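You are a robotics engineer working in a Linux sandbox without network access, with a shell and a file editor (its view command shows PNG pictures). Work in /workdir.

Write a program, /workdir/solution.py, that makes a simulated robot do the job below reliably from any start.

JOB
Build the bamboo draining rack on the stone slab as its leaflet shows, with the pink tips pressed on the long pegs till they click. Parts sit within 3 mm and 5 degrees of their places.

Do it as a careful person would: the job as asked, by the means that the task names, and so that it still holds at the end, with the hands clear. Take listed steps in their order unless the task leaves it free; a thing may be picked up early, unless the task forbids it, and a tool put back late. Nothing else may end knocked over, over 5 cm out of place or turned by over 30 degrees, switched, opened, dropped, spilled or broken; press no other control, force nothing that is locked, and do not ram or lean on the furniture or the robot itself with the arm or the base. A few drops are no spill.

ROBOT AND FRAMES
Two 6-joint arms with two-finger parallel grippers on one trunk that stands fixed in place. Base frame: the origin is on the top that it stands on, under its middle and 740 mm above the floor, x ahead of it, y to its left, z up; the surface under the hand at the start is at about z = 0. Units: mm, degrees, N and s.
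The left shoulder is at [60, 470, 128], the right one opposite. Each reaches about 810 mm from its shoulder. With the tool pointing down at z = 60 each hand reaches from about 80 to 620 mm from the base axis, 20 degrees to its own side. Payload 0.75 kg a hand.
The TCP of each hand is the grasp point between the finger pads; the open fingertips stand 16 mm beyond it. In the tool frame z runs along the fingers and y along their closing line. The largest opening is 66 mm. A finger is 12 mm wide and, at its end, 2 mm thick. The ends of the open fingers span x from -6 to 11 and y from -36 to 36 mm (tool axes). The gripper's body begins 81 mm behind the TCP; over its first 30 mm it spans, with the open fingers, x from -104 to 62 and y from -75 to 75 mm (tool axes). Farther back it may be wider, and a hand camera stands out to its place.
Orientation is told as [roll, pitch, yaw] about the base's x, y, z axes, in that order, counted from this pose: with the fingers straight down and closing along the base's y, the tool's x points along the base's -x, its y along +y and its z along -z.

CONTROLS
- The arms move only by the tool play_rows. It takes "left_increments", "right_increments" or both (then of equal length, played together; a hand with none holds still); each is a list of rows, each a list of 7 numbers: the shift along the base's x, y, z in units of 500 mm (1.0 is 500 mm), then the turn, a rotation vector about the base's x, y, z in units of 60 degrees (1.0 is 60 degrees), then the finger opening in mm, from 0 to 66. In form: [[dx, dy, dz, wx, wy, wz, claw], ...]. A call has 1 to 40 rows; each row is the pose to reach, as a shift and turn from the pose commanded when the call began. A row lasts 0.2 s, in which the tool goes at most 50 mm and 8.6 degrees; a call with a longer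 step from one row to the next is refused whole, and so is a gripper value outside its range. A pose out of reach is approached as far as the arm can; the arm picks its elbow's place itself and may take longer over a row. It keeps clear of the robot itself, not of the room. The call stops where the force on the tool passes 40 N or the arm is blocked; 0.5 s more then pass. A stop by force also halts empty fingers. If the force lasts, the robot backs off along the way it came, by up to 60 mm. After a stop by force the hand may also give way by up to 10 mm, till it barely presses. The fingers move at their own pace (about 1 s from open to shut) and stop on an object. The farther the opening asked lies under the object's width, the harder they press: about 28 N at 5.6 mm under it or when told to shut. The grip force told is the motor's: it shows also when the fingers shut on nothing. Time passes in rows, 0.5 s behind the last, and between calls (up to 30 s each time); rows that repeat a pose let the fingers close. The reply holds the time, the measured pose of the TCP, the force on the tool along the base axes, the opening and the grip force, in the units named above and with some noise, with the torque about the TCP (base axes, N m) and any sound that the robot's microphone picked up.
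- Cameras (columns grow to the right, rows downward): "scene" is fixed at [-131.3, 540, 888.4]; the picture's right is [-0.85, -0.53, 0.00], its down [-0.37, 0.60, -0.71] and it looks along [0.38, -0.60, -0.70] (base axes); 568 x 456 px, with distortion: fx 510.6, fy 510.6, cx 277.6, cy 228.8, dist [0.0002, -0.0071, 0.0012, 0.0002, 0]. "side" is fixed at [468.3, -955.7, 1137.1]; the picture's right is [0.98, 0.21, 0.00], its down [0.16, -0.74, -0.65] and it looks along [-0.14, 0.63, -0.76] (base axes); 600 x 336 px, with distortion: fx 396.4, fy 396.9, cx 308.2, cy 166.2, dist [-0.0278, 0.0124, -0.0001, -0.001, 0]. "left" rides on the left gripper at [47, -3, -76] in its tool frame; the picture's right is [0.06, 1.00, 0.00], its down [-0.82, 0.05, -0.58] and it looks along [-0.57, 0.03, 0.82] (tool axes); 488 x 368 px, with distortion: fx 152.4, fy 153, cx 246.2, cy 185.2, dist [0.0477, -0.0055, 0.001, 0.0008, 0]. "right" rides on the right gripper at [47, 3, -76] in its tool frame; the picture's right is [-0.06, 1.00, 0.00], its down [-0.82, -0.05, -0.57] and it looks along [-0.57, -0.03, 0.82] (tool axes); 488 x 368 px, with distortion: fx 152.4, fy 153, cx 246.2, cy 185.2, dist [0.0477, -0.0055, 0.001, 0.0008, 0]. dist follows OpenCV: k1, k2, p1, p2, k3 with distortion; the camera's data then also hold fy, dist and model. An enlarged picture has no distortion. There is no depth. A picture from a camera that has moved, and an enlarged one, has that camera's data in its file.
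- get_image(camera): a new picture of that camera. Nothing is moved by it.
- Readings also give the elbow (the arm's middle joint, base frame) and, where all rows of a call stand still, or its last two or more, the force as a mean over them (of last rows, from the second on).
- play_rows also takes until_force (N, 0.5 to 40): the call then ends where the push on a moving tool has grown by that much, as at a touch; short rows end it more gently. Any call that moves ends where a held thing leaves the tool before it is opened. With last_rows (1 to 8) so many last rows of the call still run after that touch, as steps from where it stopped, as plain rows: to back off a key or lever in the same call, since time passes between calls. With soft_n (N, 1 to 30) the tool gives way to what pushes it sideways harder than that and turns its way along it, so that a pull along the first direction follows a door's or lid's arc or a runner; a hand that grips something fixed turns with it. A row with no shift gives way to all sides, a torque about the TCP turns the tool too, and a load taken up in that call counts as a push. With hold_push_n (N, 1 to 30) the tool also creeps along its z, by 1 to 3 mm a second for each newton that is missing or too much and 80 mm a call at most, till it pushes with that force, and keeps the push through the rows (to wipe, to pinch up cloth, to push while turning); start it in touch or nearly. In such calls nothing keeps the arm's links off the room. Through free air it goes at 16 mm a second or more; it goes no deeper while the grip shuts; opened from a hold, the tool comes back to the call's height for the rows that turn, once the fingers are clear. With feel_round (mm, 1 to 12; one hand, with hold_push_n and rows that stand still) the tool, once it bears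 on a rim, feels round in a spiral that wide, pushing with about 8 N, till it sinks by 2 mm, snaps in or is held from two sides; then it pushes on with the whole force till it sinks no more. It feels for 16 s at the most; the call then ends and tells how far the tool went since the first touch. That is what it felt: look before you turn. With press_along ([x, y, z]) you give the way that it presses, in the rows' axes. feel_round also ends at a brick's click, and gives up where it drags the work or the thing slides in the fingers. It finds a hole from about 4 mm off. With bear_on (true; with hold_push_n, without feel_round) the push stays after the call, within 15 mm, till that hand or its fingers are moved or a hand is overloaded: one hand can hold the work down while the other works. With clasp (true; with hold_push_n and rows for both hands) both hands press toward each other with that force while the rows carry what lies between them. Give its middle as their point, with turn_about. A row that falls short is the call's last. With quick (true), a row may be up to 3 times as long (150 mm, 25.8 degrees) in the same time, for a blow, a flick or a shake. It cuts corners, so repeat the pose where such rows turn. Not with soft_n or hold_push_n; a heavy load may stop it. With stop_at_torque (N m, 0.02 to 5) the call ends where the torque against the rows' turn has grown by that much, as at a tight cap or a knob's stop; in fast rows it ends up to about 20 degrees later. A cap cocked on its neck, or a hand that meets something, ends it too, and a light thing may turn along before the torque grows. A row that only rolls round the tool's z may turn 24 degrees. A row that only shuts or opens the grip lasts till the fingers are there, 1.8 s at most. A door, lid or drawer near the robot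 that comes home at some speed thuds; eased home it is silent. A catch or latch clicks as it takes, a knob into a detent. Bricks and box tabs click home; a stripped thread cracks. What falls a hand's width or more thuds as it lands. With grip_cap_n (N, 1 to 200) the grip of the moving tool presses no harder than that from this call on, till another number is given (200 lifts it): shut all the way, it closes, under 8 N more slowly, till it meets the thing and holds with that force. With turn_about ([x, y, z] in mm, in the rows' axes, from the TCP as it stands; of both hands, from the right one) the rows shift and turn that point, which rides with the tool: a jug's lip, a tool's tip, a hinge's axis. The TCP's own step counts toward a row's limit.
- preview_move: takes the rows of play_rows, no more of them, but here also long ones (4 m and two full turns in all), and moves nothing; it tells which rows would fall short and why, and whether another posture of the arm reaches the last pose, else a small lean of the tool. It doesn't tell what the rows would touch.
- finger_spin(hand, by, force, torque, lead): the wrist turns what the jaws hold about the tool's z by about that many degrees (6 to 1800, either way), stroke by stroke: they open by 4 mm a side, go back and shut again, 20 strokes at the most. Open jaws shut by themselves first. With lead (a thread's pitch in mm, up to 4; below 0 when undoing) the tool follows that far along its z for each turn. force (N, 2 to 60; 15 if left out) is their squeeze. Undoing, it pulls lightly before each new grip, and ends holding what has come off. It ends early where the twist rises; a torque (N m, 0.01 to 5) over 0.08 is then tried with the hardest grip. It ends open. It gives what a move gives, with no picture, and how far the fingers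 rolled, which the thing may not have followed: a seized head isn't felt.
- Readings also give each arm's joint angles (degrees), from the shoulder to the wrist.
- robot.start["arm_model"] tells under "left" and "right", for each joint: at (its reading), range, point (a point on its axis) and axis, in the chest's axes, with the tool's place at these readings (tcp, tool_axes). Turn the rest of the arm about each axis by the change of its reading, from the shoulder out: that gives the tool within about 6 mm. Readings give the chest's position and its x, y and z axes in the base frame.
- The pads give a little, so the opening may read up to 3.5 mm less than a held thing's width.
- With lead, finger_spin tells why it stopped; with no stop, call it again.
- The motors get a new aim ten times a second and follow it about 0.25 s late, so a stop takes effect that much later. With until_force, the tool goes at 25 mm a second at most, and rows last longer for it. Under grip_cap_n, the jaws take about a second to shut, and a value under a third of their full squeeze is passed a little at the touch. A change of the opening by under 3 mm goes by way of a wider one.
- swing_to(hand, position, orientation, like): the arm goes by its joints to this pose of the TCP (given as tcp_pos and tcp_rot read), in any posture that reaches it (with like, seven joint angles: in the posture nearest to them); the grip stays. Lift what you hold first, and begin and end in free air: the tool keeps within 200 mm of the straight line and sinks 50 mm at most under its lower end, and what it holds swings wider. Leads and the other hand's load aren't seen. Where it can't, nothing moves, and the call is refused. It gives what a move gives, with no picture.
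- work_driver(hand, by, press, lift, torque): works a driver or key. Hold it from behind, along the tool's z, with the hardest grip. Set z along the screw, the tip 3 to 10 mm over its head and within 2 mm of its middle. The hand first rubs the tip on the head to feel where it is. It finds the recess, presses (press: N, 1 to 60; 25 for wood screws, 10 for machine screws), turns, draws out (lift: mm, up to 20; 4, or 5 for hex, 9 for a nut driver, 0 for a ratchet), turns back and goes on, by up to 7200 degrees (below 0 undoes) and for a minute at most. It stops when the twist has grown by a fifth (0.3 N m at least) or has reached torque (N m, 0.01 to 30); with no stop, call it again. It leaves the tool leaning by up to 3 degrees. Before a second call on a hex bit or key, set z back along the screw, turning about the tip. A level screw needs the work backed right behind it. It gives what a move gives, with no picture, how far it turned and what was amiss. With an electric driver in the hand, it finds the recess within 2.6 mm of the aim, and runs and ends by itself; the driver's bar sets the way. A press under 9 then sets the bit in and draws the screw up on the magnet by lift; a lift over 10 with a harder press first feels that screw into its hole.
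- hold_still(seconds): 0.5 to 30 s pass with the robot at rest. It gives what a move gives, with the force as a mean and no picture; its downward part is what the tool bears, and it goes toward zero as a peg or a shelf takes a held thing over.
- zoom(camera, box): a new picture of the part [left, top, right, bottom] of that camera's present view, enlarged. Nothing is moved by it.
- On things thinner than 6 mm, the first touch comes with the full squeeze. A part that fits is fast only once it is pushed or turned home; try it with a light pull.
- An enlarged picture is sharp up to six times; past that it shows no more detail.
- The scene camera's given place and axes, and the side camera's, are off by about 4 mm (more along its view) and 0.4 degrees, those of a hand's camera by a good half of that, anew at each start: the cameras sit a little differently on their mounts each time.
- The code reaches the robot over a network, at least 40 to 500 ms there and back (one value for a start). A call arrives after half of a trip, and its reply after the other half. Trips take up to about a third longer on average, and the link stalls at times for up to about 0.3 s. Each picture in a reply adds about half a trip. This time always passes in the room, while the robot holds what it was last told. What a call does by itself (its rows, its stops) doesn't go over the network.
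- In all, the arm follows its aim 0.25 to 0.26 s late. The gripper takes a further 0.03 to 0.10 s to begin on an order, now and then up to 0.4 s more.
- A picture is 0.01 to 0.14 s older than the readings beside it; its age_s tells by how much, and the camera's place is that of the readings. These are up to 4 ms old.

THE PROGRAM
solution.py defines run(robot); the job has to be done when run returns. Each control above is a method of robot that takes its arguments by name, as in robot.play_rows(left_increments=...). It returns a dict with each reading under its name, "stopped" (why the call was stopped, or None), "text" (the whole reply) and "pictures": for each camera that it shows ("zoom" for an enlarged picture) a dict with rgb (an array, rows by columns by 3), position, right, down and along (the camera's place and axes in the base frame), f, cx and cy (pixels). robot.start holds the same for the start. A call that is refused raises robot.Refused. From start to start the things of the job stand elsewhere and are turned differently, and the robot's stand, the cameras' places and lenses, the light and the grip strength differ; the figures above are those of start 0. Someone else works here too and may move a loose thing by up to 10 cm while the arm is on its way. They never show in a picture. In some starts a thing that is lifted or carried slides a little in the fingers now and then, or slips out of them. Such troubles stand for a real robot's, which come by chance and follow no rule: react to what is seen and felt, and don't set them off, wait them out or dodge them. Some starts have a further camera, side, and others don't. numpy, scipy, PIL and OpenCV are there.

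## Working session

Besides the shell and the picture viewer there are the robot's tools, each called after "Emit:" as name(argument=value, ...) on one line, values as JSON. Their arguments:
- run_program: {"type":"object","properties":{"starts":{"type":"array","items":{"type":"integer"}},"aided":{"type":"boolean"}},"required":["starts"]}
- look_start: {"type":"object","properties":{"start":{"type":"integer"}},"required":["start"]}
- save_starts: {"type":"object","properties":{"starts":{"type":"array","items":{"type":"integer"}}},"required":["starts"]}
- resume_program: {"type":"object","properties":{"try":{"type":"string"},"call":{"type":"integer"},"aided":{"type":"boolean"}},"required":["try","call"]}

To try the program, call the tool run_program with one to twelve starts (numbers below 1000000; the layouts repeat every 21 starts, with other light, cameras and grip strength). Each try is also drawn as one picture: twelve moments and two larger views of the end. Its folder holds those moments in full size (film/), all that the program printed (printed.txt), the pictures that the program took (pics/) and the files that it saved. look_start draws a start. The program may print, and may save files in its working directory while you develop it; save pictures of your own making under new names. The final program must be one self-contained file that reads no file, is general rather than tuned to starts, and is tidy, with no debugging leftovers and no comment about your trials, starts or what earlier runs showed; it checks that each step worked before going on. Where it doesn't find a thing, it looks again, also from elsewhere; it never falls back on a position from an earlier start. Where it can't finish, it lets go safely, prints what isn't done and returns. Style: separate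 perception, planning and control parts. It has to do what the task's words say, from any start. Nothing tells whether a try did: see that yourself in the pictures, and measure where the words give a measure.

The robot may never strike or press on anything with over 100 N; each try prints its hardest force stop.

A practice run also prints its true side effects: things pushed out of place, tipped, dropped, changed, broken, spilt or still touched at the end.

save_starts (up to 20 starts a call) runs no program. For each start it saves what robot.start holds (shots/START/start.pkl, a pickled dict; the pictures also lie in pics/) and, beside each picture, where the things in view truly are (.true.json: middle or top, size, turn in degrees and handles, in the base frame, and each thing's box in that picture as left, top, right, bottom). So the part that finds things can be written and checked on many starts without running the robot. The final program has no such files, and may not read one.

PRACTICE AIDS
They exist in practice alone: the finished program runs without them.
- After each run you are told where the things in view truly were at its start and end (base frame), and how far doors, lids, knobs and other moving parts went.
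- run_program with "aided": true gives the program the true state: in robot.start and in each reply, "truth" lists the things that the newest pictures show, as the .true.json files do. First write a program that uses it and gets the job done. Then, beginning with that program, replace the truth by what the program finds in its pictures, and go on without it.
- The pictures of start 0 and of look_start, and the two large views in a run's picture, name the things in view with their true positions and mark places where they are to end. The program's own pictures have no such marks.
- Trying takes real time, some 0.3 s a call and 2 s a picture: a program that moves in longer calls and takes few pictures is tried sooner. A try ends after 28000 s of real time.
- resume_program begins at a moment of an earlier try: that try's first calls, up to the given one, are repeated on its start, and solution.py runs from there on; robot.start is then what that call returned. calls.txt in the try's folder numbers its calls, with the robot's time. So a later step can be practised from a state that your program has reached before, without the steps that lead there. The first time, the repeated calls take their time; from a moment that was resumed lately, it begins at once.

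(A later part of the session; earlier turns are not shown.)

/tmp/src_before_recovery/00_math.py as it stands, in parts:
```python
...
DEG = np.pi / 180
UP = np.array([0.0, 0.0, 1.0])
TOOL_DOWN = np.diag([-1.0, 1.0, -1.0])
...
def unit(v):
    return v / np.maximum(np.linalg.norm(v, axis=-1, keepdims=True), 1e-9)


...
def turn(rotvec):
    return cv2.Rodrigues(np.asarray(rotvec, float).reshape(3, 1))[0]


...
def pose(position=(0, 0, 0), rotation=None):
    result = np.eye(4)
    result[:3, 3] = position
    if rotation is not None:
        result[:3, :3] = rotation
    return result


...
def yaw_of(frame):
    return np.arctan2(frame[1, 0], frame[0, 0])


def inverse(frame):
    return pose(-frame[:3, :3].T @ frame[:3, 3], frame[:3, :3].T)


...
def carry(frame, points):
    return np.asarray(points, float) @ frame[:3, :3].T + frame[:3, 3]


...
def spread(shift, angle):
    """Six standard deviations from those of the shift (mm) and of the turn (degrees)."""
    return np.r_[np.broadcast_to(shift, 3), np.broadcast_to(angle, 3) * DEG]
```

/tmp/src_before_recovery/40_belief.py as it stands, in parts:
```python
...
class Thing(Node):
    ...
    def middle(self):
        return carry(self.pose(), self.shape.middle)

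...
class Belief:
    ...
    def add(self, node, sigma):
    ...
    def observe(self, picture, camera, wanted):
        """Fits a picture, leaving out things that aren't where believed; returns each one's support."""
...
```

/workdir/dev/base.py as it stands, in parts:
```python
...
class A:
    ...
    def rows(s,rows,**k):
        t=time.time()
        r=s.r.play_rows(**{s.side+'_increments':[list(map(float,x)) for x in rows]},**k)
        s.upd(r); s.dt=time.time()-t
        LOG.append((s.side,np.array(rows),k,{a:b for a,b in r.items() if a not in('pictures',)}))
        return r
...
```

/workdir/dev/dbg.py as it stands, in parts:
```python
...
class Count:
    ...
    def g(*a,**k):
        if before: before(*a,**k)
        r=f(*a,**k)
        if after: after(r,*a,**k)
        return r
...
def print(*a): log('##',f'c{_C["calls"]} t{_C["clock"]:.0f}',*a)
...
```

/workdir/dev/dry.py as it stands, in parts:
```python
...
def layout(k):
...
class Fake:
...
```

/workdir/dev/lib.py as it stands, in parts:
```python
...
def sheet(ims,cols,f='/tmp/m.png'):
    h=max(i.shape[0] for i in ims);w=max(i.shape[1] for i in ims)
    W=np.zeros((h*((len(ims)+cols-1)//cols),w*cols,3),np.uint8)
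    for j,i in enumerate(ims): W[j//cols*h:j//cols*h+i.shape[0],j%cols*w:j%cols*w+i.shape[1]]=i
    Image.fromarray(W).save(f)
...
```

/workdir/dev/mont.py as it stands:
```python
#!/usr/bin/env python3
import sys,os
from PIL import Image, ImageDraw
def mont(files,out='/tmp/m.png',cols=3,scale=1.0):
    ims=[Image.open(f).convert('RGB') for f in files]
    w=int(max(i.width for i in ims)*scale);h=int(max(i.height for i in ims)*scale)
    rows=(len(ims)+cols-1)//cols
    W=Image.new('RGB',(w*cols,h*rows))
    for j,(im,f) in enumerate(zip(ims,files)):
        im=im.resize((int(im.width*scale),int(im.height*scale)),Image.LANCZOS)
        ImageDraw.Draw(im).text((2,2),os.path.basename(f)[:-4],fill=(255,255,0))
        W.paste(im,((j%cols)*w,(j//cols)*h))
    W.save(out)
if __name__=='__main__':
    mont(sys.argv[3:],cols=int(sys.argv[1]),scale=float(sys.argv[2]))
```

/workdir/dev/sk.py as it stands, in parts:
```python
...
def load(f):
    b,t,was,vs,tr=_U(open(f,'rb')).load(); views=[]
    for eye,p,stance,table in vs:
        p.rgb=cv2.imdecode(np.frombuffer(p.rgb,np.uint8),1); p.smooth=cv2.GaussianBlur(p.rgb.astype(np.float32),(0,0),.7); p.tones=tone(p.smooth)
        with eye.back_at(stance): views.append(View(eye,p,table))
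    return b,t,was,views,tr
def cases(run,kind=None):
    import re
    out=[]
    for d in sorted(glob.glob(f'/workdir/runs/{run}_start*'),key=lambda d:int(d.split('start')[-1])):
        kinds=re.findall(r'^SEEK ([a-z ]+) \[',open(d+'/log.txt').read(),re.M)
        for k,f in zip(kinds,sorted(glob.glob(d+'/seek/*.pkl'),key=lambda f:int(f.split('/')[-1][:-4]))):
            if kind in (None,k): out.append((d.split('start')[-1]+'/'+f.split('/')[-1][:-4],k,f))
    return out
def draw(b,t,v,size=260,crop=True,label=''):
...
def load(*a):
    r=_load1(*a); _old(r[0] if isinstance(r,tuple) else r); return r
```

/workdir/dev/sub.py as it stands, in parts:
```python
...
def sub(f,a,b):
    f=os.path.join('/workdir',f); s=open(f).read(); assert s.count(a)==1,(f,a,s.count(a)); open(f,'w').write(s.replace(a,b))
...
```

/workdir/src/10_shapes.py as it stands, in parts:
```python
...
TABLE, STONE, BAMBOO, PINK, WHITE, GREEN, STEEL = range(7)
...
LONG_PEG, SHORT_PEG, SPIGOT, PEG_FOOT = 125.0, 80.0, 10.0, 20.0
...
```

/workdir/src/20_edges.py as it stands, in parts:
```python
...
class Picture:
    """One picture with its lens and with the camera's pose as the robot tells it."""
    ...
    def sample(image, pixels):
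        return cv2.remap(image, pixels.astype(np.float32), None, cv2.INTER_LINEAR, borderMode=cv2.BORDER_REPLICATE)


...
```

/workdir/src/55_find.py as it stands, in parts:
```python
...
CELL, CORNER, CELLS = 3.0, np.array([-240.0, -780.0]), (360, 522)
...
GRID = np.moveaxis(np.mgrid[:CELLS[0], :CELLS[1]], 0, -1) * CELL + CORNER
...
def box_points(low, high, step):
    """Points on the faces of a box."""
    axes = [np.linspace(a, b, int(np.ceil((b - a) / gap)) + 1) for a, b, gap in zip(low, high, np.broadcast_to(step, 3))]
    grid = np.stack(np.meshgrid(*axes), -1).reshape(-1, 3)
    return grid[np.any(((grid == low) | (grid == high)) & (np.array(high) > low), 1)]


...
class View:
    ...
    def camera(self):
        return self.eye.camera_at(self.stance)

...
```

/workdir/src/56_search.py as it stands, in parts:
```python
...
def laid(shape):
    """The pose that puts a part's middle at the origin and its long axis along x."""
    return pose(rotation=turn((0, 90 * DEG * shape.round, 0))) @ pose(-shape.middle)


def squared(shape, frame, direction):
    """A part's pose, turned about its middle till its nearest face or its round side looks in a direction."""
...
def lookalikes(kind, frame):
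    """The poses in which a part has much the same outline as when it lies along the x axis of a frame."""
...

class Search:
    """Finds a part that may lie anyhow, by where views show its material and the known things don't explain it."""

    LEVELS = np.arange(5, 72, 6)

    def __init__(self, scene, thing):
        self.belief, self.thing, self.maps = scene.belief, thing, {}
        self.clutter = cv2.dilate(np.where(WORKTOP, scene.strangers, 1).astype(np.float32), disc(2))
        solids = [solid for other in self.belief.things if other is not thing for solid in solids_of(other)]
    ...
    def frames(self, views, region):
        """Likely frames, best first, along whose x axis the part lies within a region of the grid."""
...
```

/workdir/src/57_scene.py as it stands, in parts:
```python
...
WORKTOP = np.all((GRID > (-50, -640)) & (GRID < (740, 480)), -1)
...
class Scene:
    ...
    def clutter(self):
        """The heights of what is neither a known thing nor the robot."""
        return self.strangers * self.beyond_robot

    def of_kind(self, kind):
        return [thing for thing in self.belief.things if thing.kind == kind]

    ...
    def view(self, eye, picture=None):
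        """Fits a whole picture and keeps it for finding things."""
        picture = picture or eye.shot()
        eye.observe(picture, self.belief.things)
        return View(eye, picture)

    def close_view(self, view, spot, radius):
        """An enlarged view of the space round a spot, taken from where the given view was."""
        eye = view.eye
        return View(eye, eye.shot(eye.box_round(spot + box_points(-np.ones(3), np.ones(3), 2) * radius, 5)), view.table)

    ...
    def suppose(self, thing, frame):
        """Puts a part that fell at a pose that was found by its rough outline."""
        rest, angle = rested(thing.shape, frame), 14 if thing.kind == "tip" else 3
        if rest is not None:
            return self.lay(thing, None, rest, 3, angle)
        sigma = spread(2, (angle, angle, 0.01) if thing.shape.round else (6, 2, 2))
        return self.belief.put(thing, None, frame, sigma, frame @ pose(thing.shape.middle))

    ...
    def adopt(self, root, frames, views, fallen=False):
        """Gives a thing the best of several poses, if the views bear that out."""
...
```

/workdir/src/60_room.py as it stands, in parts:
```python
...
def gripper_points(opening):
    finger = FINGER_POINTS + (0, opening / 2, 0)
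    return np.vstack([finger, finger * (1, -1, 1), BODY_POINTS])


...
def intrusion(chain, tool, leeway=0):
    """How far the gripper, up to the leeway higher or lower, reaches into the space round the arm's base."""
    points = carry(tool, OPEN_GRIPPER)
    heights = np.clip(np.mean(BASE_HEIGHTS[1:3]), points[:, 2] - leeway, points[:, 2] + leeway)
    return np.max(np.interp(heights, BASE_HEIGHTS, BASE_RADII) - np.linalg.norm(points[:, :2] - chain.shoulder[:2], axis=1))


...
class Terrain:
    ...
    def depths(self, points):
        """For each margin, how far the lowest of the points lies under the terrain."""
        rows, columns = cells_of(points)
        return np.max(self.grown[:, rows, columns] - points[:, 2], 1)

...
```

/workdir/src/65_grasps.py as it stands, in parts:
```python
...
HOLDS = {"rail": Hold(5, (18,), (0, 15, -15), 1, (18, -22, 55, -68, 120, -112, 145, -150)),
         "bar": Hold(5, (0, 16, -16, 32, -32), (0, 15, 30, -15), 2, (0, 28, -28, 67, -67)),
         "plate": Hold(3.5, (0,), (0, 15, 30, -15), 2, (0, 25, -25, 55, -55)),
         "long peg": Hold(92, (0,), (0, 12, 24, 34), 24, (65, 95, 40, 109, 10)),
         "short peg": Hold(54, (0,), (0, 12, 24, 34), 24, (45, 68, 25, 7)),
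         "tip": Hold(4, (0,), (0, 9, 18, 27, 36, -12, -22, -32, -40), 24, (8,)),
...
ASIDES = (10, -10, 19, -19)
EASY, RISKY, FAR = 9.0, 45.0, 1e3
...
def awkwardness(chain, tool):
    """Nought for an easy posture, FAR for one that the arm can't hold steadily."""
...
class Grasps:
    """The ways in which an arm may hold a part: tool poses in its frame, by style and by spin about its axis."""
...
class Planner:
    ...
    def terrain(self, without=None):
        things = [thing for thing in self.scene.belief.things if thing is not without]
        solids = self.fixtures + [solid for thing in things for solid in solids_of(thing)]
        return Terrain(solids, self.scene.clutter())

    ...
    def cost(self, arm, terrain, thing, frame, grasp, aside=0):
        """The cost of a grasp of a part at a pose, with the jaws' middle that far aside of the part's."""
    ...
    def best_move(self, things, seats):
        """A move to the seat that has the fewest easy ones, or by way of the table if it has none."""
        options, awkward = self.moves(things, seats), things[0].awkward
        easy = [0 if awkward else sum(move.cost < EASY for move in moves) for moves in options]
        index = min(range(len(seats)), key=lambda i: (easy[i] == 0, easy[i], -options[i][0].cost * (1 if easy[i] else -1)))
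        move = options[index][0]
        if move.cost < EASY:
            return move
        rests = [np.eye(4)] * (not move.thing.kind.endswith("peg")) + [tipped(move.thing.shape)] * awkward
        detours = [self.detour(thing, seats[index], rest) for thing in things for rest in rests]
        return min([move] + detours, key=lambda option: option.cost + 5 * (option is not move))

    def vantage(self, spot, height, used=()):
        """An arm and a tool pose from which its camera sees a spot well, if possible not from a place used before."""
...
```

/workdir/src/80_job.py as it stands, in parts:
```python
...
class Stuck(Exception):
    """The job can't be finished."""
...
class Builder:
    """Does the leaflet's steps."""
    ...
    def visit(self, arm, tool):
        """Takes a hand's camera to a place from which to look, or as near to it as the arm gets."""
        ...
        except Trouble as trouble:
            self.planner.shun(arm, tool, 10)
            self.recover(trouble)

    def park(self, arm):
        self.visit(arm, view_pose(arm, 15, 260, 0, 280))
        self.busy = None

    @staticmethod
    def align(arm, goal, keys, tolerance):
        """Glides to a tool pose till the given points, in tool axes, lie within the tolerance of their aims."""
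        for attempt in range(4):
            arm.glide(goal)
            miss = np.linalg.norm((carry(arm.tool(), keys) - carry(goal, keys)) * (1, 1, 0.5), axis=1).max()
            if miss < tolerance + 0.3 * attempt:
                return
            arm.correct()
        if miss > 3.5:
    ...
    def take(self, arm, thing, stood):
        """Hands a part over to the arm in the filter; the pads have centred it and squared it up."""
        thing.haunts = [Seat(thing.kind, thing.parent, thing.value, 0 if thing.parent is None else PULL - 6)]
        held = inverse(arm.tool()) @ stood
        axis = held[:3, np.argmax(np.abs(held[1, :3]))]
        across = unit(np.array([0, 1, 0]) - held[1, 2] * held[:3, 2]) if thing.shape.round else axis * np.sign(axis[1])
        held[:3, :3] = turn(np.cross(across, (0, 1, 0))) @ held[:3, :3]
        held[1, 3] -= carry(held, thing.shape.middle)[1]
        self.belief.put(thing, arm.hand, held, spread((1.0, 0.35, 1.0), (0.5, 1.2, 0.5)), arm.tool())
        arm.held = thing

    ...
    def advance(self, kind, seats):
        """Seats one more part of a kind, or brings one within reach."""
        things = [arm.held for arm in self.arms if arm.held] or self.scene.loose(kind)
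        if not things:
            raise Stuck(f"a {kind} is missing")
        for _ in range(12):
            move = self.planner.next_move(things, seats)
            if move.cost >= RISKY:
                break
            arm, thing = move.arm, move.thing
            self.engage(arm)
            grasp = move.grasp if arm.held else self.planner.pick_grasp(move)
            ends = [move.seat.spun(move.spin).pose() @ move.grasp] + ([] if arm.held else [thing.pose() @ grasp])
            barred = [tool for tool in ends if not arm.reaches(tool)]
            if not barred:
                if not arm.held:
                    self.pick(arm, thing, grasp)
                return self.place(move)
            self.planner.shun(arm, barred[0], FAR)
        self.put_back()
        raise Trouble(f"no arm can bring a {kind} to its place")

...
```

```bash
cd /workdir && cat > /tmp/s5.py <<'EOF'
exec(open('/workdir/dev/sk.py').read())
def thin(view,frame):
    axis = carry(frame, np.arange(-14, LONG_PEG + 14.5)[:, None] * UP)
    across = unit(np.cross(frame[:3, 2], axis - view.camera()[:3, 3]))
    pixels, shown = view.pixels(axis[:, None] + np.arange(-9, 9.1, 0.5)[:, None] * across[:, None])
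    widths = Picture.sample(view.materials[BAMBOO].astype(np.float32), pixels).sum(1)
    th = (np.abs(widths / max(np.median(widths),1) - 0.66) < 0.17) & shown.all(1)
    return th[:30].sum(),th[-30:].sum(),np.median(widths)/2,widths
ims=[]
for name,k,f in cases('030','long peg'):
    b,t,was,views,tr=load(f)
    if not views: continue
    if len(views)>13: views=views[:13]
    fr=Search(b.scene,t).frames(views,WORKTOP&(np.linalg.norm(GRID-was[:2,3],axis=-1)<260))[0]; B=b.belief
    ok=b.scene.adopt(t,lookalikes(k,fr),views,True)
    ok2=b.scene.adopt(t,lookalikes(k,t.pose()@inverse(laid(t.shape))),views,True)
    def showing(v):
        px,sh=v.pixels(carry(t.pose(),box_points(t.shape.low,t.shape.high,25))); return sh.mean()**4*v.picture.focal[0]/np.linalg.norm(v.camera()[:3,3]-t.middle())
    vs=sorted(views,key=showing,reverse=True)[:3]
    print(name,ok,ok2,t.middle().round(),[(thin(v,t.pose())[:3],round(showing(v),1)) for v in vs],flush=True)
    ims+=[draw(b,t,v,300,label=name) for v in vs[:1]]
sheet(ims,4)
EOF
python3 /tmp/s5.py 2>&1 | sed 's/np.int64//g;s/np.float64//g;s/np.float32//g'
```

```text
0/342 True True [ 379. -157.   33.] [(((2), (8), (11.570579)), (1.0)), (((5), (0), (12.046711)), (0.7)), (((2), (5), (11.782048)), (0.5))]
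1/433 True True [ 305. -361.   31.] [(((11), (1), (13.24795)), (1.1)), (((9), (2), (14.684229)), (0.5)), (((11), (2), (15.192656)), (0.5))]
2/375 False False [343. -72.  62.] [(((0), (0), (0.0)), (0.5)), (((0), (0), (0.0)), (0.5)), (((10), (1), (11.687834)), (0.4))]
5/386 True True [ 292. -302.   15.] [(((0), (1), (12.556357)), (1.2)), (((0), (2), (13.778542)), (0.5)), (((0), (9), (14.189514)), (0.5))]
6/478 True True [ 202. -178.   24.] [(((0), (9), (12.268892)), (1.2)), (((2), (9), (12.127188)), (1.1)), (((0), (9), (12.982323)), (0.5))]
7/408 False True [299. -98.  56.] [(((3), (0), (16.04912)), (1.3)), (((2), (1), (17.343697)), (0.6)), (((9), (2), (18.5)), (0.5))]
7/440 True True [ 350. -189.   57.] [(((2), (0), (18.5)), (0.4)), (((0), (0), (18.5)), (0.4)), (((0), (0), (18.5)), (0.4))]
```

View /tmp/m.png

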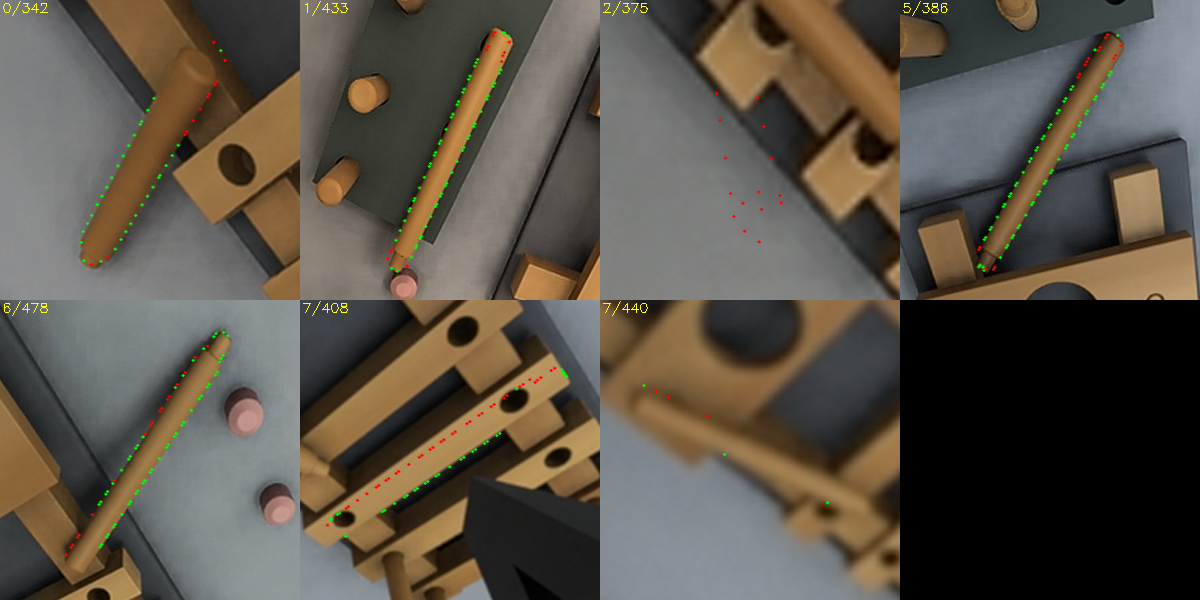

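```bash
cd /workdir && grep -n "class Thing" -A32 src/40_belief.py && cat dev/sub.py dev/mk.sh
```

```text
27:class Thing(Node):
28-    def __init__(self, kind, value, parent=None):
29-        super().__init__(value, parent)
30-        self.kind, self.shape = kind, SHAPES[kind]
31-        self.built, self.astray, self.awkward, self.haunts = False, False, False, []
32-
33-    def middle(self):
34-        return carry(self.pose(), self.shape.middle)
35-
36-    def top(self):
37-        """The point over its middle that is as high as the thing reaches."""
38-        return self.middle() + UP * (np.abs(self.pose()[2, :3]) @ self.shape.size) / 2
39-
40-    def upright(self):
41-        """Whether it stands on its foot, on the table or in a seat."""
42-        return self.parent is not None or bool(self.value[2, 2] > np.cos(4 * DEG) and self.value[2, 3] < 4)
43-
44-
45-class Linkage(Node):
46-    """An arm's true tool pose from its read one, by the errors of its stand, its joints' zeros and their sag."""
47-
48-    size = 15
49-    SIGMA = np.r_[spread(1.0, 0.15), np.array([0.4, 0.8, 0.8, 1.5, 1.5, 2.5, 0.06, 0.15, 0.25]) * DEG]
50-
51-    def __init__(self, chain, read):
52-        super().__init__(np.r_[np.zeros(14), 0.45 * DEG])
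53-        self.chain = chain
54-        self.stand_at(chain.joints(read))
55-
56-    def stand_at(self, q):
57-        self.q, self.effect = q, self.effect_at(q)
58-
59-    def effect_at(self, q):
import os
def sub(f,a,b):
    f=os.path.join('/workdir',f); s=open(f).read(); assert s.count(a)==1,(f,a,s.count(a)); open(f,'w').write(s.replace(a,b))
def between(f,a,b,new):
    f=os.path.join('/workdir',f); s=open(f).read(); i=s.index(a); j=s.index(b,i); open(f,'w').write(s[:i]+new+s[j:])
#!/bin/bash
# mk.sh [extra files]: build solution.py from src plus experiment files
cd /workdir; cat src/*.py "$@" > solution.py; python3 -m py_compile solution.py && wc -l solution.py
```

```bash
cd /workdir && python3 - <<'EOF'
exec(open('dev/sub.py').read())
sub('src/40_belief.py','self.built, self.astray, self.awkward, self.haunts = False, False, False, []',
 'self.built = self.astray = self.awkward = self.doubtful = False\n        self.haunts = []')
sub('src/56_search.py','''class Search:''','''def spigot_lead(view, frame):
    """By how many millimetres a view shows more of a long peg's thin end at its top than at its foot."""
    axis = carry(frame, np.arange(-14, LONG_PEG + 15)[:, None] * UP)
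    across = unit(np.cross(frame[:3, 2], axis - view.camera()[:3, 3]))
    pixels, shown = view.pixels(axis[:, None] + np.arange(-9, 9.1, 0.5)[:, None] * across[:, None])
    widths = Picture.sample(view.materials[BAMBOO].astype(np.float32), pixels).sum(1)
    thin = (np.abs(widths / max(np.median(widths), 1) - 0.66) < 0.17) & shown.all(1)
    return int(thin[-30:].sum()) - int(thin[:30].sum())


class Search:''')
sub('src/65_grasps.py','''        move = options[index][0]
        if move.cost < EASY:''','''        move = options[index][0]._replace(cost=options[index][0].cost + 25 * things[0].doubtful)
        if move.cost < EASY:''')
sub('src/80_job.py','''    @staticmethod
    def miss(thing):''','''    def examine(self, peg):
        """Looks closely which end of a fallen long peg is the thin one."""
        arm, tool = self.planner.vantage(peg.middle(), 200)
        self.visit(arm, tool)
        view = self.scene.close_view(self.scene.view(arm.eye), peg.middle(), 70)
        lead = spigot_lead(view, peg.pose())
        peg.doubtful = abs(lead) < 5
        if lead < 0:
            self.scene.suppose(peg, peg.pose() @ pose(UP * LONG_PEG, turn((np.pi, 0, 0))))
        arm.eye.observe(view.picture, [peg])

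    @staticmethod
    def miss(thing):''')
sub('src/80_job.py','''            raise Stuck(f"a {kind} is missing")
''','''            raise Stuck(f"a {kind} is missing")
        for thing in things:
            if kind == "long peg" and thing.awkward and thing.parent is None:
                self.examine(thing)
''')
sub('src/80_job.py','''        held = inverse(arm.tool()) @ stood
        axis = held[:3, np.argmax(np.abs(held[1, :3]))]
        across = unit(np.array([0, 1, 0]) - held[1, 2] * held[:3, 2]) if thing.shape.round else axis * np.sign(axis[1])
        held[:3, :3] = turn(np.cross(across, (0, 1, 0))) @ held[:3, :3]
''','''        held = squared(thing.shape, inverse(arm.tool()) @ stood, np.array([0, 1, 0]))
''')
EOF
grep -n "def put" -A22 src/40_belief.py
```

```text
125:    def put(self, node, parent, value, sigma, about=None):
126-        """Gives a node a new parent and pose, and forgets what was known of the old one."""
127-        node.parent, node.value = parent, value
128-        self.cov[node.span, :] = self.cov[:, node.span] = 0
129-        self.loosen(node, sigma, about)
130-
131-    def snapshot(self):
132-        return [(node, node.parent, node.value) for node in self.nodes], self.cov.copy()
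133-
134-    def restore(self, snapshot):
135-        for node, parent, value in snapshot[0]:
136-            node.parent, node.value = parent, value
137-        self.cov = snapshot[1].copy()
138-
139-    def shift(self, snapshot, change):
140-        for node, _, value in snapshot[0]:
141-            node.value = node.shifted(value, change[node.span])
142-
143-    def measure(self, rows, misses, sigma):
144-        """A linear measurement: rows times the change of the state should equal the misses."""
145-        gain = self.cov @ rows.T @ np.linalg.inv(rows @ self.cov @ rows.T + np.diag(np.square(sigma)))
146-        self.shift(self.snapshot(), gain @ misses)
147-        self.cov = self.cov - gain @ rows @ self.cov
```

```bash
cd /workdir && python3 - <<'EOF'
exec(open('dev/sub.py').read())
sub('src/80_job.py','peg.doubtful = abs(lead) < 5\n','peg.doubtful = abs(lead) < 5 and not peg.doubtful\n')
EOF
cat dev/dry.py; cat dev/lib.py; ls shots/10/pics 2>/dev/null; cat src/60_room.py
```

```text
exec(open('/workdir/dev/lib.py').read())
def layout(k):
    f=f'/workdir/dev/cache/{k}.pkl'
    if not os.path.exists(f):
        Vs=[]; st={}
        def each(B,arm,pic):
            sc=st.setdefault('s',Scene(B,[])); v=sc.view(arm.eye,pic); Vs.append(v); sc.discover(LARGE,[v])
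        B,arms,cal=replay(k,each); sc=st['s']; sc.review(Vs)
        for kind in SMALL:
            for fr in find(kind,Vs,WORKTOP)[:COUNTS[kind]]: B.add(Thing(kind,fr),spread([2,2,.01],.01))
        eyes=[Eye(arms['right'].robot,B,n) for n in ('scene','side') if n in arms['right'].robot.start['pictures']]
        H=carve(Vs+[sc.view(e,e.wide) for e in eyes],B.things)
        pickle.dump(([(t.kind,t.value,B.things.index(t.parent) if t.parent else None) for t in B.things],H),open(f,'wb'))
    return pickle.load(open(f,'rb'))
class Fake:
    class Refused(Exception): pass
    def __init__(s,k):
        s.start=pickle.load(open(f'/workdir/shots/{k}/start.pkl','rb')); s.cmd={a:reading(s.start,a) for a in('left','right')}; s.w={'left':66,'right':66}; s.rows=0; s.calls=0; s.worst=[]
    def reply(s):
        r={'stopped':None,'text':''}; s.calls+=1
        for a in s.b.arms:
            q=a.chain.joints(s.cmd[a.side]); T=a.chain.tool(q+0.14*DEG*a.chain.weights(q))
            r.update({a.side+'_tcp_pos':T[:3,3],a.side+'_tcp_rot':Rotation.from_matrix(T[:3,:3]@TOOL_DOWN).as_euler('xyz',degrees=True),a.side+'_grip_width':s.w[a.side],a.side+'_joint angles':[0]*7,a.side+'_wrist_force':[0,0,0]})
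            if a.held and a.held.kind=='tip': r['text']='snap'
        return r
    def play_rows(s,**k):
        (n,rows),=k.items(); side=n.split('_')[0]; c=s.cmd[side]; last=c; arm=[a for a in s.b.arms if a.side==side][0]; assert len(rows)<=40
        for r in rows:
            T=pose(c[:3,3]+np.array(r[:3])*500,turn(np.array(r[3:6])*60*DEG)@c[:3,:3]); d=to_twist(inverse(last)@T); last=T
            if np.linalg.norm(d[:3])>50 or np.linalg.norm(d[3:])>8.6*DEG: raise s.Refused(str(d))
            q=arm.chain.joints(T)
            if arm.chain.stretch(T)>.99 or arm.chain.margin(q)<0 or abs(q[4])<8*DEG or intrusion(arm.chain,T)>9: s.worst.append(f'{s.tag}:i{intrusion(arm.chain,T):.0f} s{arm.chain.stretch(T):.3f} m{arm.chain.margin(q)/DEG:.0f} w{q[4]/DEG:.0f}')
        s.cmd[side]=T; s.rows+=len(rows); s.w[side]=rows[-1][6] or s.width-1; return s.reply()
    def swing_to(s,hand,position,orientation,like): s.cmd[hand]=reading({'a_tcp_pos':position,'a_tcp_rot':orientation},'a'); return s.reply()
    def preview_move(s,**k): assert len(list(k.values())[0])<=40; return {}
Scene.look=lambda s,eye,points=None:{t:.9 for t in s.belief.things}
Builder.sight_held=lambda s,a,p,sl:(.9,{t:.9 for t in s.belief.things})
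_pick,_place,_route=Builder.pick,Builder.place,route
def pick(b,a,t,g):
    r.width=girth(t.shape,g); r.tag=t.kind; _pick(b,a,t,g)
    if abs(carry(inverse(g),t.shape.middle)[1])>1: out.append('[]')
def place(b,m):
    out.append(f'{m.thing.kind[0] if m.thing.kind!=place.k else ""}{":" if m.thing.kind!=place.k else ""}{m.arm.side[0]}{"~"*(m.seat.base is None)}{m.cost:.0f}t{np.arccos(-m.grasp[2,2])/DEG:.0f}'); place.k=m.thing.kind; _place(b,m)
def route(arm,terrain,points,goal):
    ts=_route(arm,terrain,points,goal); d=[terrain.depths(carry(t,points))[0] for t in ts]; top=max(t[2,3] for t in ts)
    bad=[x for x,t in zip(d,ts) if x>-3 and min(np.linalg.norm(t[:2,3]-e[:2,3]) for e in (ts[0],goal))>3]
    if bad: r.worst.append(f'{r.tag}:hit{max(bad):.0f}')
    return ts
Builder.pick,Builder.place=pick,place
for k in map(int,sys.argv[1:]):
    r=Fake(k); b=r.b=Builder(r); B=b.belief; things,H=layout(k); b.scene.strangers=H; out=[]; place.k=None; t0=time.time()
    for kind,v,p in things: B.add(Thing(kind,v,None if p is None else B.things[p]),spread(1,1))
    b.build(); b.finish()
    print(k,' '.join(out),f'{time.time()-t0:.0f}s rows{r.rows} calls{r.calls}',r.worst[:4])
import os; os.environ['OMP_NUM_THREADS']='1'; os.environ['OPENBLAS_NUM_THREADS']='1'
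import sys,json,glob,pickle,time,numpy as np,cv2
from PIL import Image
for _f in sorted(glob.glob('/workdir/src/*.py')): exec(compile(open(_f).read(),_f,'exec'))
np.set_printoptions(precision=2,suppress=True,linewidth=170)
def rd(r,side): return pose(r[side+'_tcp_pos'],Rotation.from_euler('xyz',r[side+'_tcp_rot'],degrees=True).as_matrix()@TOOL_DOWN)
def sheet(ims,cols,f='/tmp/m.png'):
    h=max(i.shape[0] for i in ims);w=max(i.shape[1] for i in ims)
    W=np.zeros((h*((len(ims)+cols-1)//cols),w*cols,3),np.uint8)
    for j,i in enumerate(ims): W[j//cols*h:j//cols*h+i.shape[0],j%cols*w:j%cols*w+i.shape[1]]=i
    Image.fromarray(W).save(f)
def plot(series,f='/tmp/m.png',w=1500,h=150):
    ims=[]
    for name,ys in series:
        ys=[np.asarray(y,float) for y in ys]; lo=min(np.nanmin(y) for y in ys); hi=max(np.nanmax(y) for y in ys)+1e-9
        im=np.full((h,w,3),255,np.uint8); cv2.rectangle(im,(0,0),(w-1,h-1),(0,0,0))
        Y=lambda v:int(h-8-(v-lo)/(hi-lo)*(h-16))
        if lo<0<hi: cv2.line(im,(0,Y(0)),(w,Y(0)),(200,200,200))
        for y,c in zip(ys,[(0,0,255),(255,0,0),(0,160,0),(200,0,200),(0,170,170),(120,120,0)]):
            pts=[(int(10+i*(w-20)/max(1,len(y)-1)),Y(v)) for i,v in enumerate(y) if np.isfinite(v)]
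            for a,b in zip(pts,pts[1:]): cv2.line(im,a,b,c,1,cv2.LINE_AA)
            for a in pts: cv2.circle(im,a,2,c,-1)
        cv2.putText(im,f'{name} [{lo:.2f},{hi:.2f}]',(4,14),0,.5,(0,0,0)); ims.append(im)
    sheet(ims,1,f)
def truth(k):
    th={}
    for f in glob.glob(f'/workdir/shots/{k}/pics/*.true.json'):
        for t in json.load(open(f))['things']: th[(t['name'],tuple(t['centre']))]=t
    return truth_of(th.values())
def truth_of(things):
    out=[];pegs=[]
    for t in things:
        n=t['name'];c=t['centre'];y=t['yaw']*DEG
        kind={'drip slab':'slab','notched rail':'rail','cross bar':'bar','cup plate':'plate','chopstick cup':'cup','peg tip':'tip'}.get(n,n)
        if kind not in SHAPES: continue
        if kind in('bar','plate'): y+=np.pi/2
        out.append([kind,flat(c[0],c[1],t['foot_top_z'][0],y)])
        if 'peg' in kind: pegs.append((c[0],c[1],y))
    if len(pegs)==8:
        m=np.mean(pegs,0); out.append(['holder',flat(m[0],m[1],0,m[2]+np.pi/2)])
    return out
def overlay(belief,picture,camera,wanted=None,k=1.5,text=''):
    im=cv2.resize(picture.rgb,None,fx=k,fy=k,interpolation=cv2.INTER_CUBIC)
    m=cv2.resize(picture.hidden,None,fx=k,fy=k,interpolation=cv2.INTER_NEAREST)>0
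    im[m,2]=np.minimum(im[m,2].astype(int)+60,255)
    e=belief.edges(picture,camera,wanted or belief.things)
    if len(e):
        off,st=e.search(4); met=np.any((st>0)&(np.abs(off)<.4+2.2*e.noise[:,None]),1)
        for px,ok in zip(e.pixels,met): cv2.circle(im,tuple((((px+.5)*k-.5)*16).astype(int)),16,(0,255,0) if ok else (255,0,0),-1,cv2.LINE_AA,4)
    cv2.putText(im,text,(4,im.shape[0]-8),0,.5,(255,255,0))
    return im
def survey_log(k): return pickle.load(open(f'/workdir/runs/{"011" if k<10 else "012"}_start{k}/log.pkl','rb'))
class Replay:
    def __init__(s,start,log): s.start=start; s.log=log; s.i=0
    def next(s): s.i+=1; return s.log[s.i-1][2]
    def get_image(s,**k): return s.next()
    def zoom(s,**k): return s.next()
def replay(k,each):
    S,log=survey_log(k); rob=Replay(S,log); B=Belief(); arms={s:Arm(rob,B,s) for s in('right','left')}; cal=[]
    while rob.i<len(log):
        n,kw,r=log[rob.i]
        if n=='play_rows':
            side=list(kw)[0].split('_')[0]; rob.i+=1; arms[side].eye.follow(reading(r,side),r[side+'_grip_width'])
        elif n=='zoom': cal.append(arms[kw['camera']].eye.calibrate())
        else: a=arms[kw['camera']]; each(B,a,a.eye.shot())
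    return B,arms,cal
def views(k):
    cams=pickle.load(open('/workdir/dev/views.pkl','rb'))[k]; out=[]
    replay(k,lambda B,arm,pic:out.append(pic)); return list(zip(out,cams))
000_left.json
000_left.png
000_left.true.json
000_right.json
000_right.png
000_right.true.json
000_scene.json
000_scene.png
000_scene.true.json
000_side.json
000_side.png
000_side.true.json

# ======================================================================== planning: room to move

def finger_points():
    """One finger in slices, in tool axes, with y counted from its pad."""
    levels, slices = (-81, -57, -42, FINGERTIP_Z), []
    bounds = ((-27.5, -27.5, -22, -1), (7, 7, 5.8, 0), (24, 24, 24.5, 9), (42, 32.5, 31.5, 2))
    for z in (FINGERTIP_Z, 8, 0, -10, -20, -31, -42, -57, -70):
        x0, y0, x1, y1 = (np.interp(z, levels, bound) for bound in bounds)
        slices.append(box_points((x0, y0, z), (x1, y1, z), 8))
    return np.vstack(slices)


HIGHEST = 330.0
FINGER_POINTS = finger_points()
BODY_POINTS = np.vstack([box_points((-23, -76, -98), (23, 76, -74), 12), box_points((23, -11, -93), (63, 11, -71), 11),
                         carry(pose((-82.5, 0, -102), turn((0, 24 * DEG, 0))), box_points((-23, -22, -24), (23, 22, 0), 12)),
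                         box_points((-60, -22, -134), (-36, 22, -110), 12), box_points((-36, -24, -134), (-24, 24, -80), 14),
                         box_points((-42, -42, -230), (42, 42, -134), 28)])


def gripper_points(opening):
    finger = FINGER_POINTS + (0, opening / 2, 0)
    return np.vstack([finger, finger * (1, -1, 1), BODY_POINTS])


def raised(frame, height):
    return pose(UP * height) @ frame


# The radius, by height, that the robot keeps clear of the open gripper round an arm's base.
BASE_HEIGHTS, BASE_RADII = (55, 76, 89, 92, 165, 200), (90, 132, 132, 60, 60, 0)
OPEN_GRIPPER = gripper_points(WIDE_OPEN)


def intrusion(chain, tool, leeway=0):
    """How far the gripper, up to the leeway higher or lower, reaches into the space round the arm's base."""
    points = carry(tool, OPEN_GRIPPER)
    heights = np.clip(np.mean(BASE_HEIGHTS[1:3]), points[:, 2] - leeway, points[:, 2] + leeway)
    return np.max(np.interp(heights, BASE_HEIGHTS, BASE_RADII) - np.linalg.norm(points[:, :2] - chain.shoulder[:2], axis=1))


def attainable(chain, tool, lift=0):
    """A pose raised by the lift, and moved level till it is neither too near the arm's base nor too far from it."""
    tool, outward = raised(tool, lift), unit((tool[:3, 3] - chain.shoulder) * (1, 1, 0))
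    for _ in range(2):
        tool = pose(outward * max(intrusion(chain, tool, np.clip(lift, 0, 20)) + 8, 0)) @ tool
    return chain.within_reach(tool)


class Terrain:
    """The height of everything on the table, on a grid, grown sideways by several margins."""

    MARGINS, WEIGHTS = (3, 6, 9, 15, 24), np.array([20, 5, 2, 0.7, 0.3])

    def __init__(self, solids, clutter):
        height = np.maximum(height_map(solids), clutter)
        self.grown = np.array([cv2.dilate(height, disc(margin / CELL)) for margin in self.MARGINS])

    def depths(self, points):
        """For each margin, how far the lowest of the points lies under the terrain."""
        rows, columns = cells_of(points)
        return np.max(self.grown[:, rows, columns] - points[:, 2], 1)

    def crowding(self, points):
        """Nought where the points have room, more as they come near things or into them."""
        return float(self.WEIGHTS @ np.clip(self.depths(points) / 12, 0, 3))

    def lift(self, points):
        """How far the points have to rise to pass well over everything."""
        return float(self.depths(points)[-1]) + 16


def route(arm, terrain, points, goal):
    """True tool poses to a goal: straight up, across above everything, straight down."""
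    start = arm.tool()
    first, last = arm.joints_for(start), arm.joints_for(goal)
    sweep = np.linalg.norm(carry(goal, points) - carry(start, points), axis=1).max()
    count = int(max(sweep / 36, np.abs(last - first).max() / (7 * DEG))) + 1
    tools = [start] + [arm.tool_at(first + (last - first) * i / count) for i in range(1, count)] + [goal]
    for _ in range(2):
        level = min(max(tool[2, 3] + terrain.lift(carry(tool, points)) for tool in tools), HIGHEST)
        tools = [attainable(arm.chain, tool, max(level - tool[2, 3], 0)) for tool in tools]
    return rise(arm, start, tools[0][2, 3]) + tools + rise(arm, goal, tools[-1][2, 3])[::-1] + [goal]


def rise(arm, tool, level):
    """Poses from just above the tool's up to a level, in steps that start gently."""
    height = level - tool[2, 3]
    steps = [step for step in (6, 16, 32, 52, 74, 98, 125, 160, 200, 240, 280) if step < height] + [height] * int(height > 3)
    return [attainable(arm.chain, tool, step) for step in steps]
```

```bash
cd /workdir && python3 dev/dry.py 3 10 2>&1 | tail -5; python3 dev/mont.py 2 1.3 shots/10/pics/000_scene.png shots/10/pics/000_right.png
```

```text
    self.step(kind)
    ~~~~~~~~~^^^^^^
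  File "/workdir/src/80_job.py", line 423, in step
    raise Stuck(f"too many setbacks with a {kind}")
Stuck: too many setbacks with a tip
```

View /tmp/m.png

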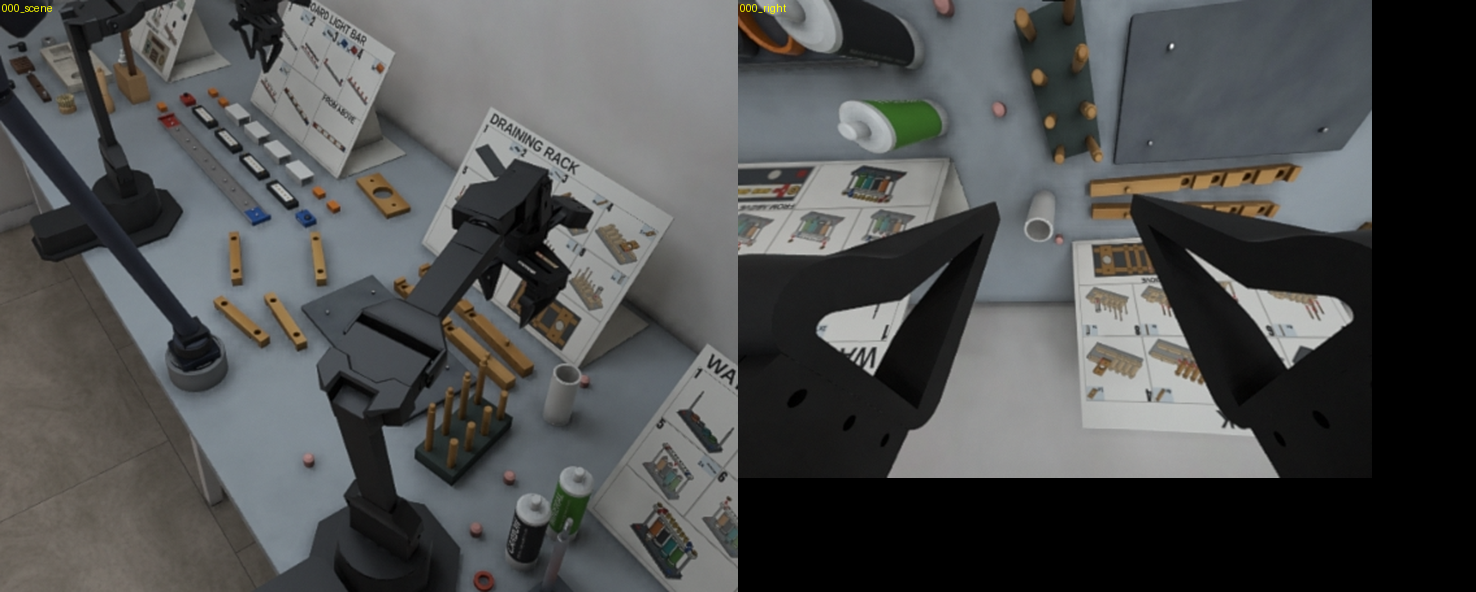

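```bash
cd /workdir && cat > /tmp/s6.py <<'EOF'
src=open('/workdir/dev/dry.py').read().split("for k in map(int,sys.argv[1:]):")[0]; exec(src)
k=10
r=Fake(k); b=r.b=Builder(r); B=b.belief; things,H=layout(k); b.scene.strangers=H
for kind,v,p in things: B.add(Thing(kind,v,None if p is None else B.things[p]),spread(1,1))
tip=min(b.scene.of_kind('tip'),key=lambda t:np.linalg.norm(t.middle()[:2]-(202,-501))); print(tip.middle())
T=b.planner.terrain(tip); arm=b.arms[0]; g=Grasps(arm,tip); rows=[]
for row,tilt in zip(g.poses,HOLDS['tip'].tilts):
    for gr,spin in zip(row,g.spins):
        for aside in (0,)+ASIDES:
            tool=tip.pose()@gr@pose((0,aside,0)); c=b.planner.cost(arm,T,tip,tip.pose(),gr,aside)
            if c<FAR: rows.append((c,tilt,round(yaw_of(tool@pose(rotation=TOOL_DOWN))/DEG),aside,awkwardness(arm.chain,tool),intrusion(arm.chain,tool),T.depths(carry(tool,gripper_points(27+2*abs(aside)))),tool))
rows.sort(key=lambda r:r[0])
for x in rows[:8]: print([np.round(v,1) for v in x[:-1]])
x0,x1,y0,y1=[int(v) for v in ((0-CORNER[0])/3,(420-CORNER[0])/3,(-700-CORNER[1])/3,(-300-CORNER[1])/3)]
im=cv2.applyColorMap(np.clip(np.maximum(b.scene.clutter(),T.grown[0]*(b.scene.clutter()<1)),0,255).astype(np.uint8),cv2.COLORMAP_JET)[x0:x1,y0:y1,::-1]
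im=cv2.resize(im,None,fx=6,fy=6,interpolation=cv2.INTER_NEAREST).copy()
for p in carry(rows[0][-1],gripper_points(27+2*abs(rows[0][3]))): cv2.circle(im,(int((p[1]-y0*3-CORNER[1])*2),int((p[0]-x0*3-CORNER[0])*2)),2,(255,255,255) if p[2]<130 else (0,0,0),-1)
cv2.circle(im,(int((-501-y0*3-CORNER[1])*2),int((202-x0*3-CORNER[0])*2)),16,(255,0,255),2)
Image.fromarray(im[::-1,::-1]).save('/tmp/m.png')
for f in glob.glob('/workdir/shots/10/pics/*.true.json'):
    for t in json.load(open(f))['things']:
        if t['centre'][1]<-450: print(t['name'],t['centre'],t['size'],t.get('foot_top_z'))
EOF
python3 /tmp/s6.py | sed 's/np.int64//g;s/np.float64//g;s/np.float32//g'
```

```text
[ 201.64 -501.39    9.25]
[(78.0), (-40), (30), (0), (2.2), (-16.9), array([ 31. ,  57.1,  57.1,  97.6, 106.4])]
[(84.0), (-12), (-15), (0), (0.0), (-12.4), array([113.7, 113.7, 125.3, 134.3, 143.3])]
[(84.0), (-22), (-15), (0), (0.0), (-25.1), array([115.5, 120.9, 130.1, 138. , 145.9])]
[(84.0), (-32), (-15), (0), (0.0), (-38.0), array([131.5, 131.5, 132.2, 142.2, 148.7])]
[(84.0), (-40), (-15), (0), (0.0), (-46.2), array([136.2, 148.9, 148.9, 148.9, 154.7])]
[(84.0), (-22), (0), (0), (0.0), (-18.4), array([ 99.1, 101.1, 112.5, 125.2, 145.9])]
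[(84.0), (-32), (0), (0), (0.0), (-31.5), array([102.5, 102.5, 111.7, 125.3, 148.7])]
[(84.0), (-40), (0), (0), (0.0), (-44.0), array([102.8, 102.8, 111. , 128. , 151.2])]
```

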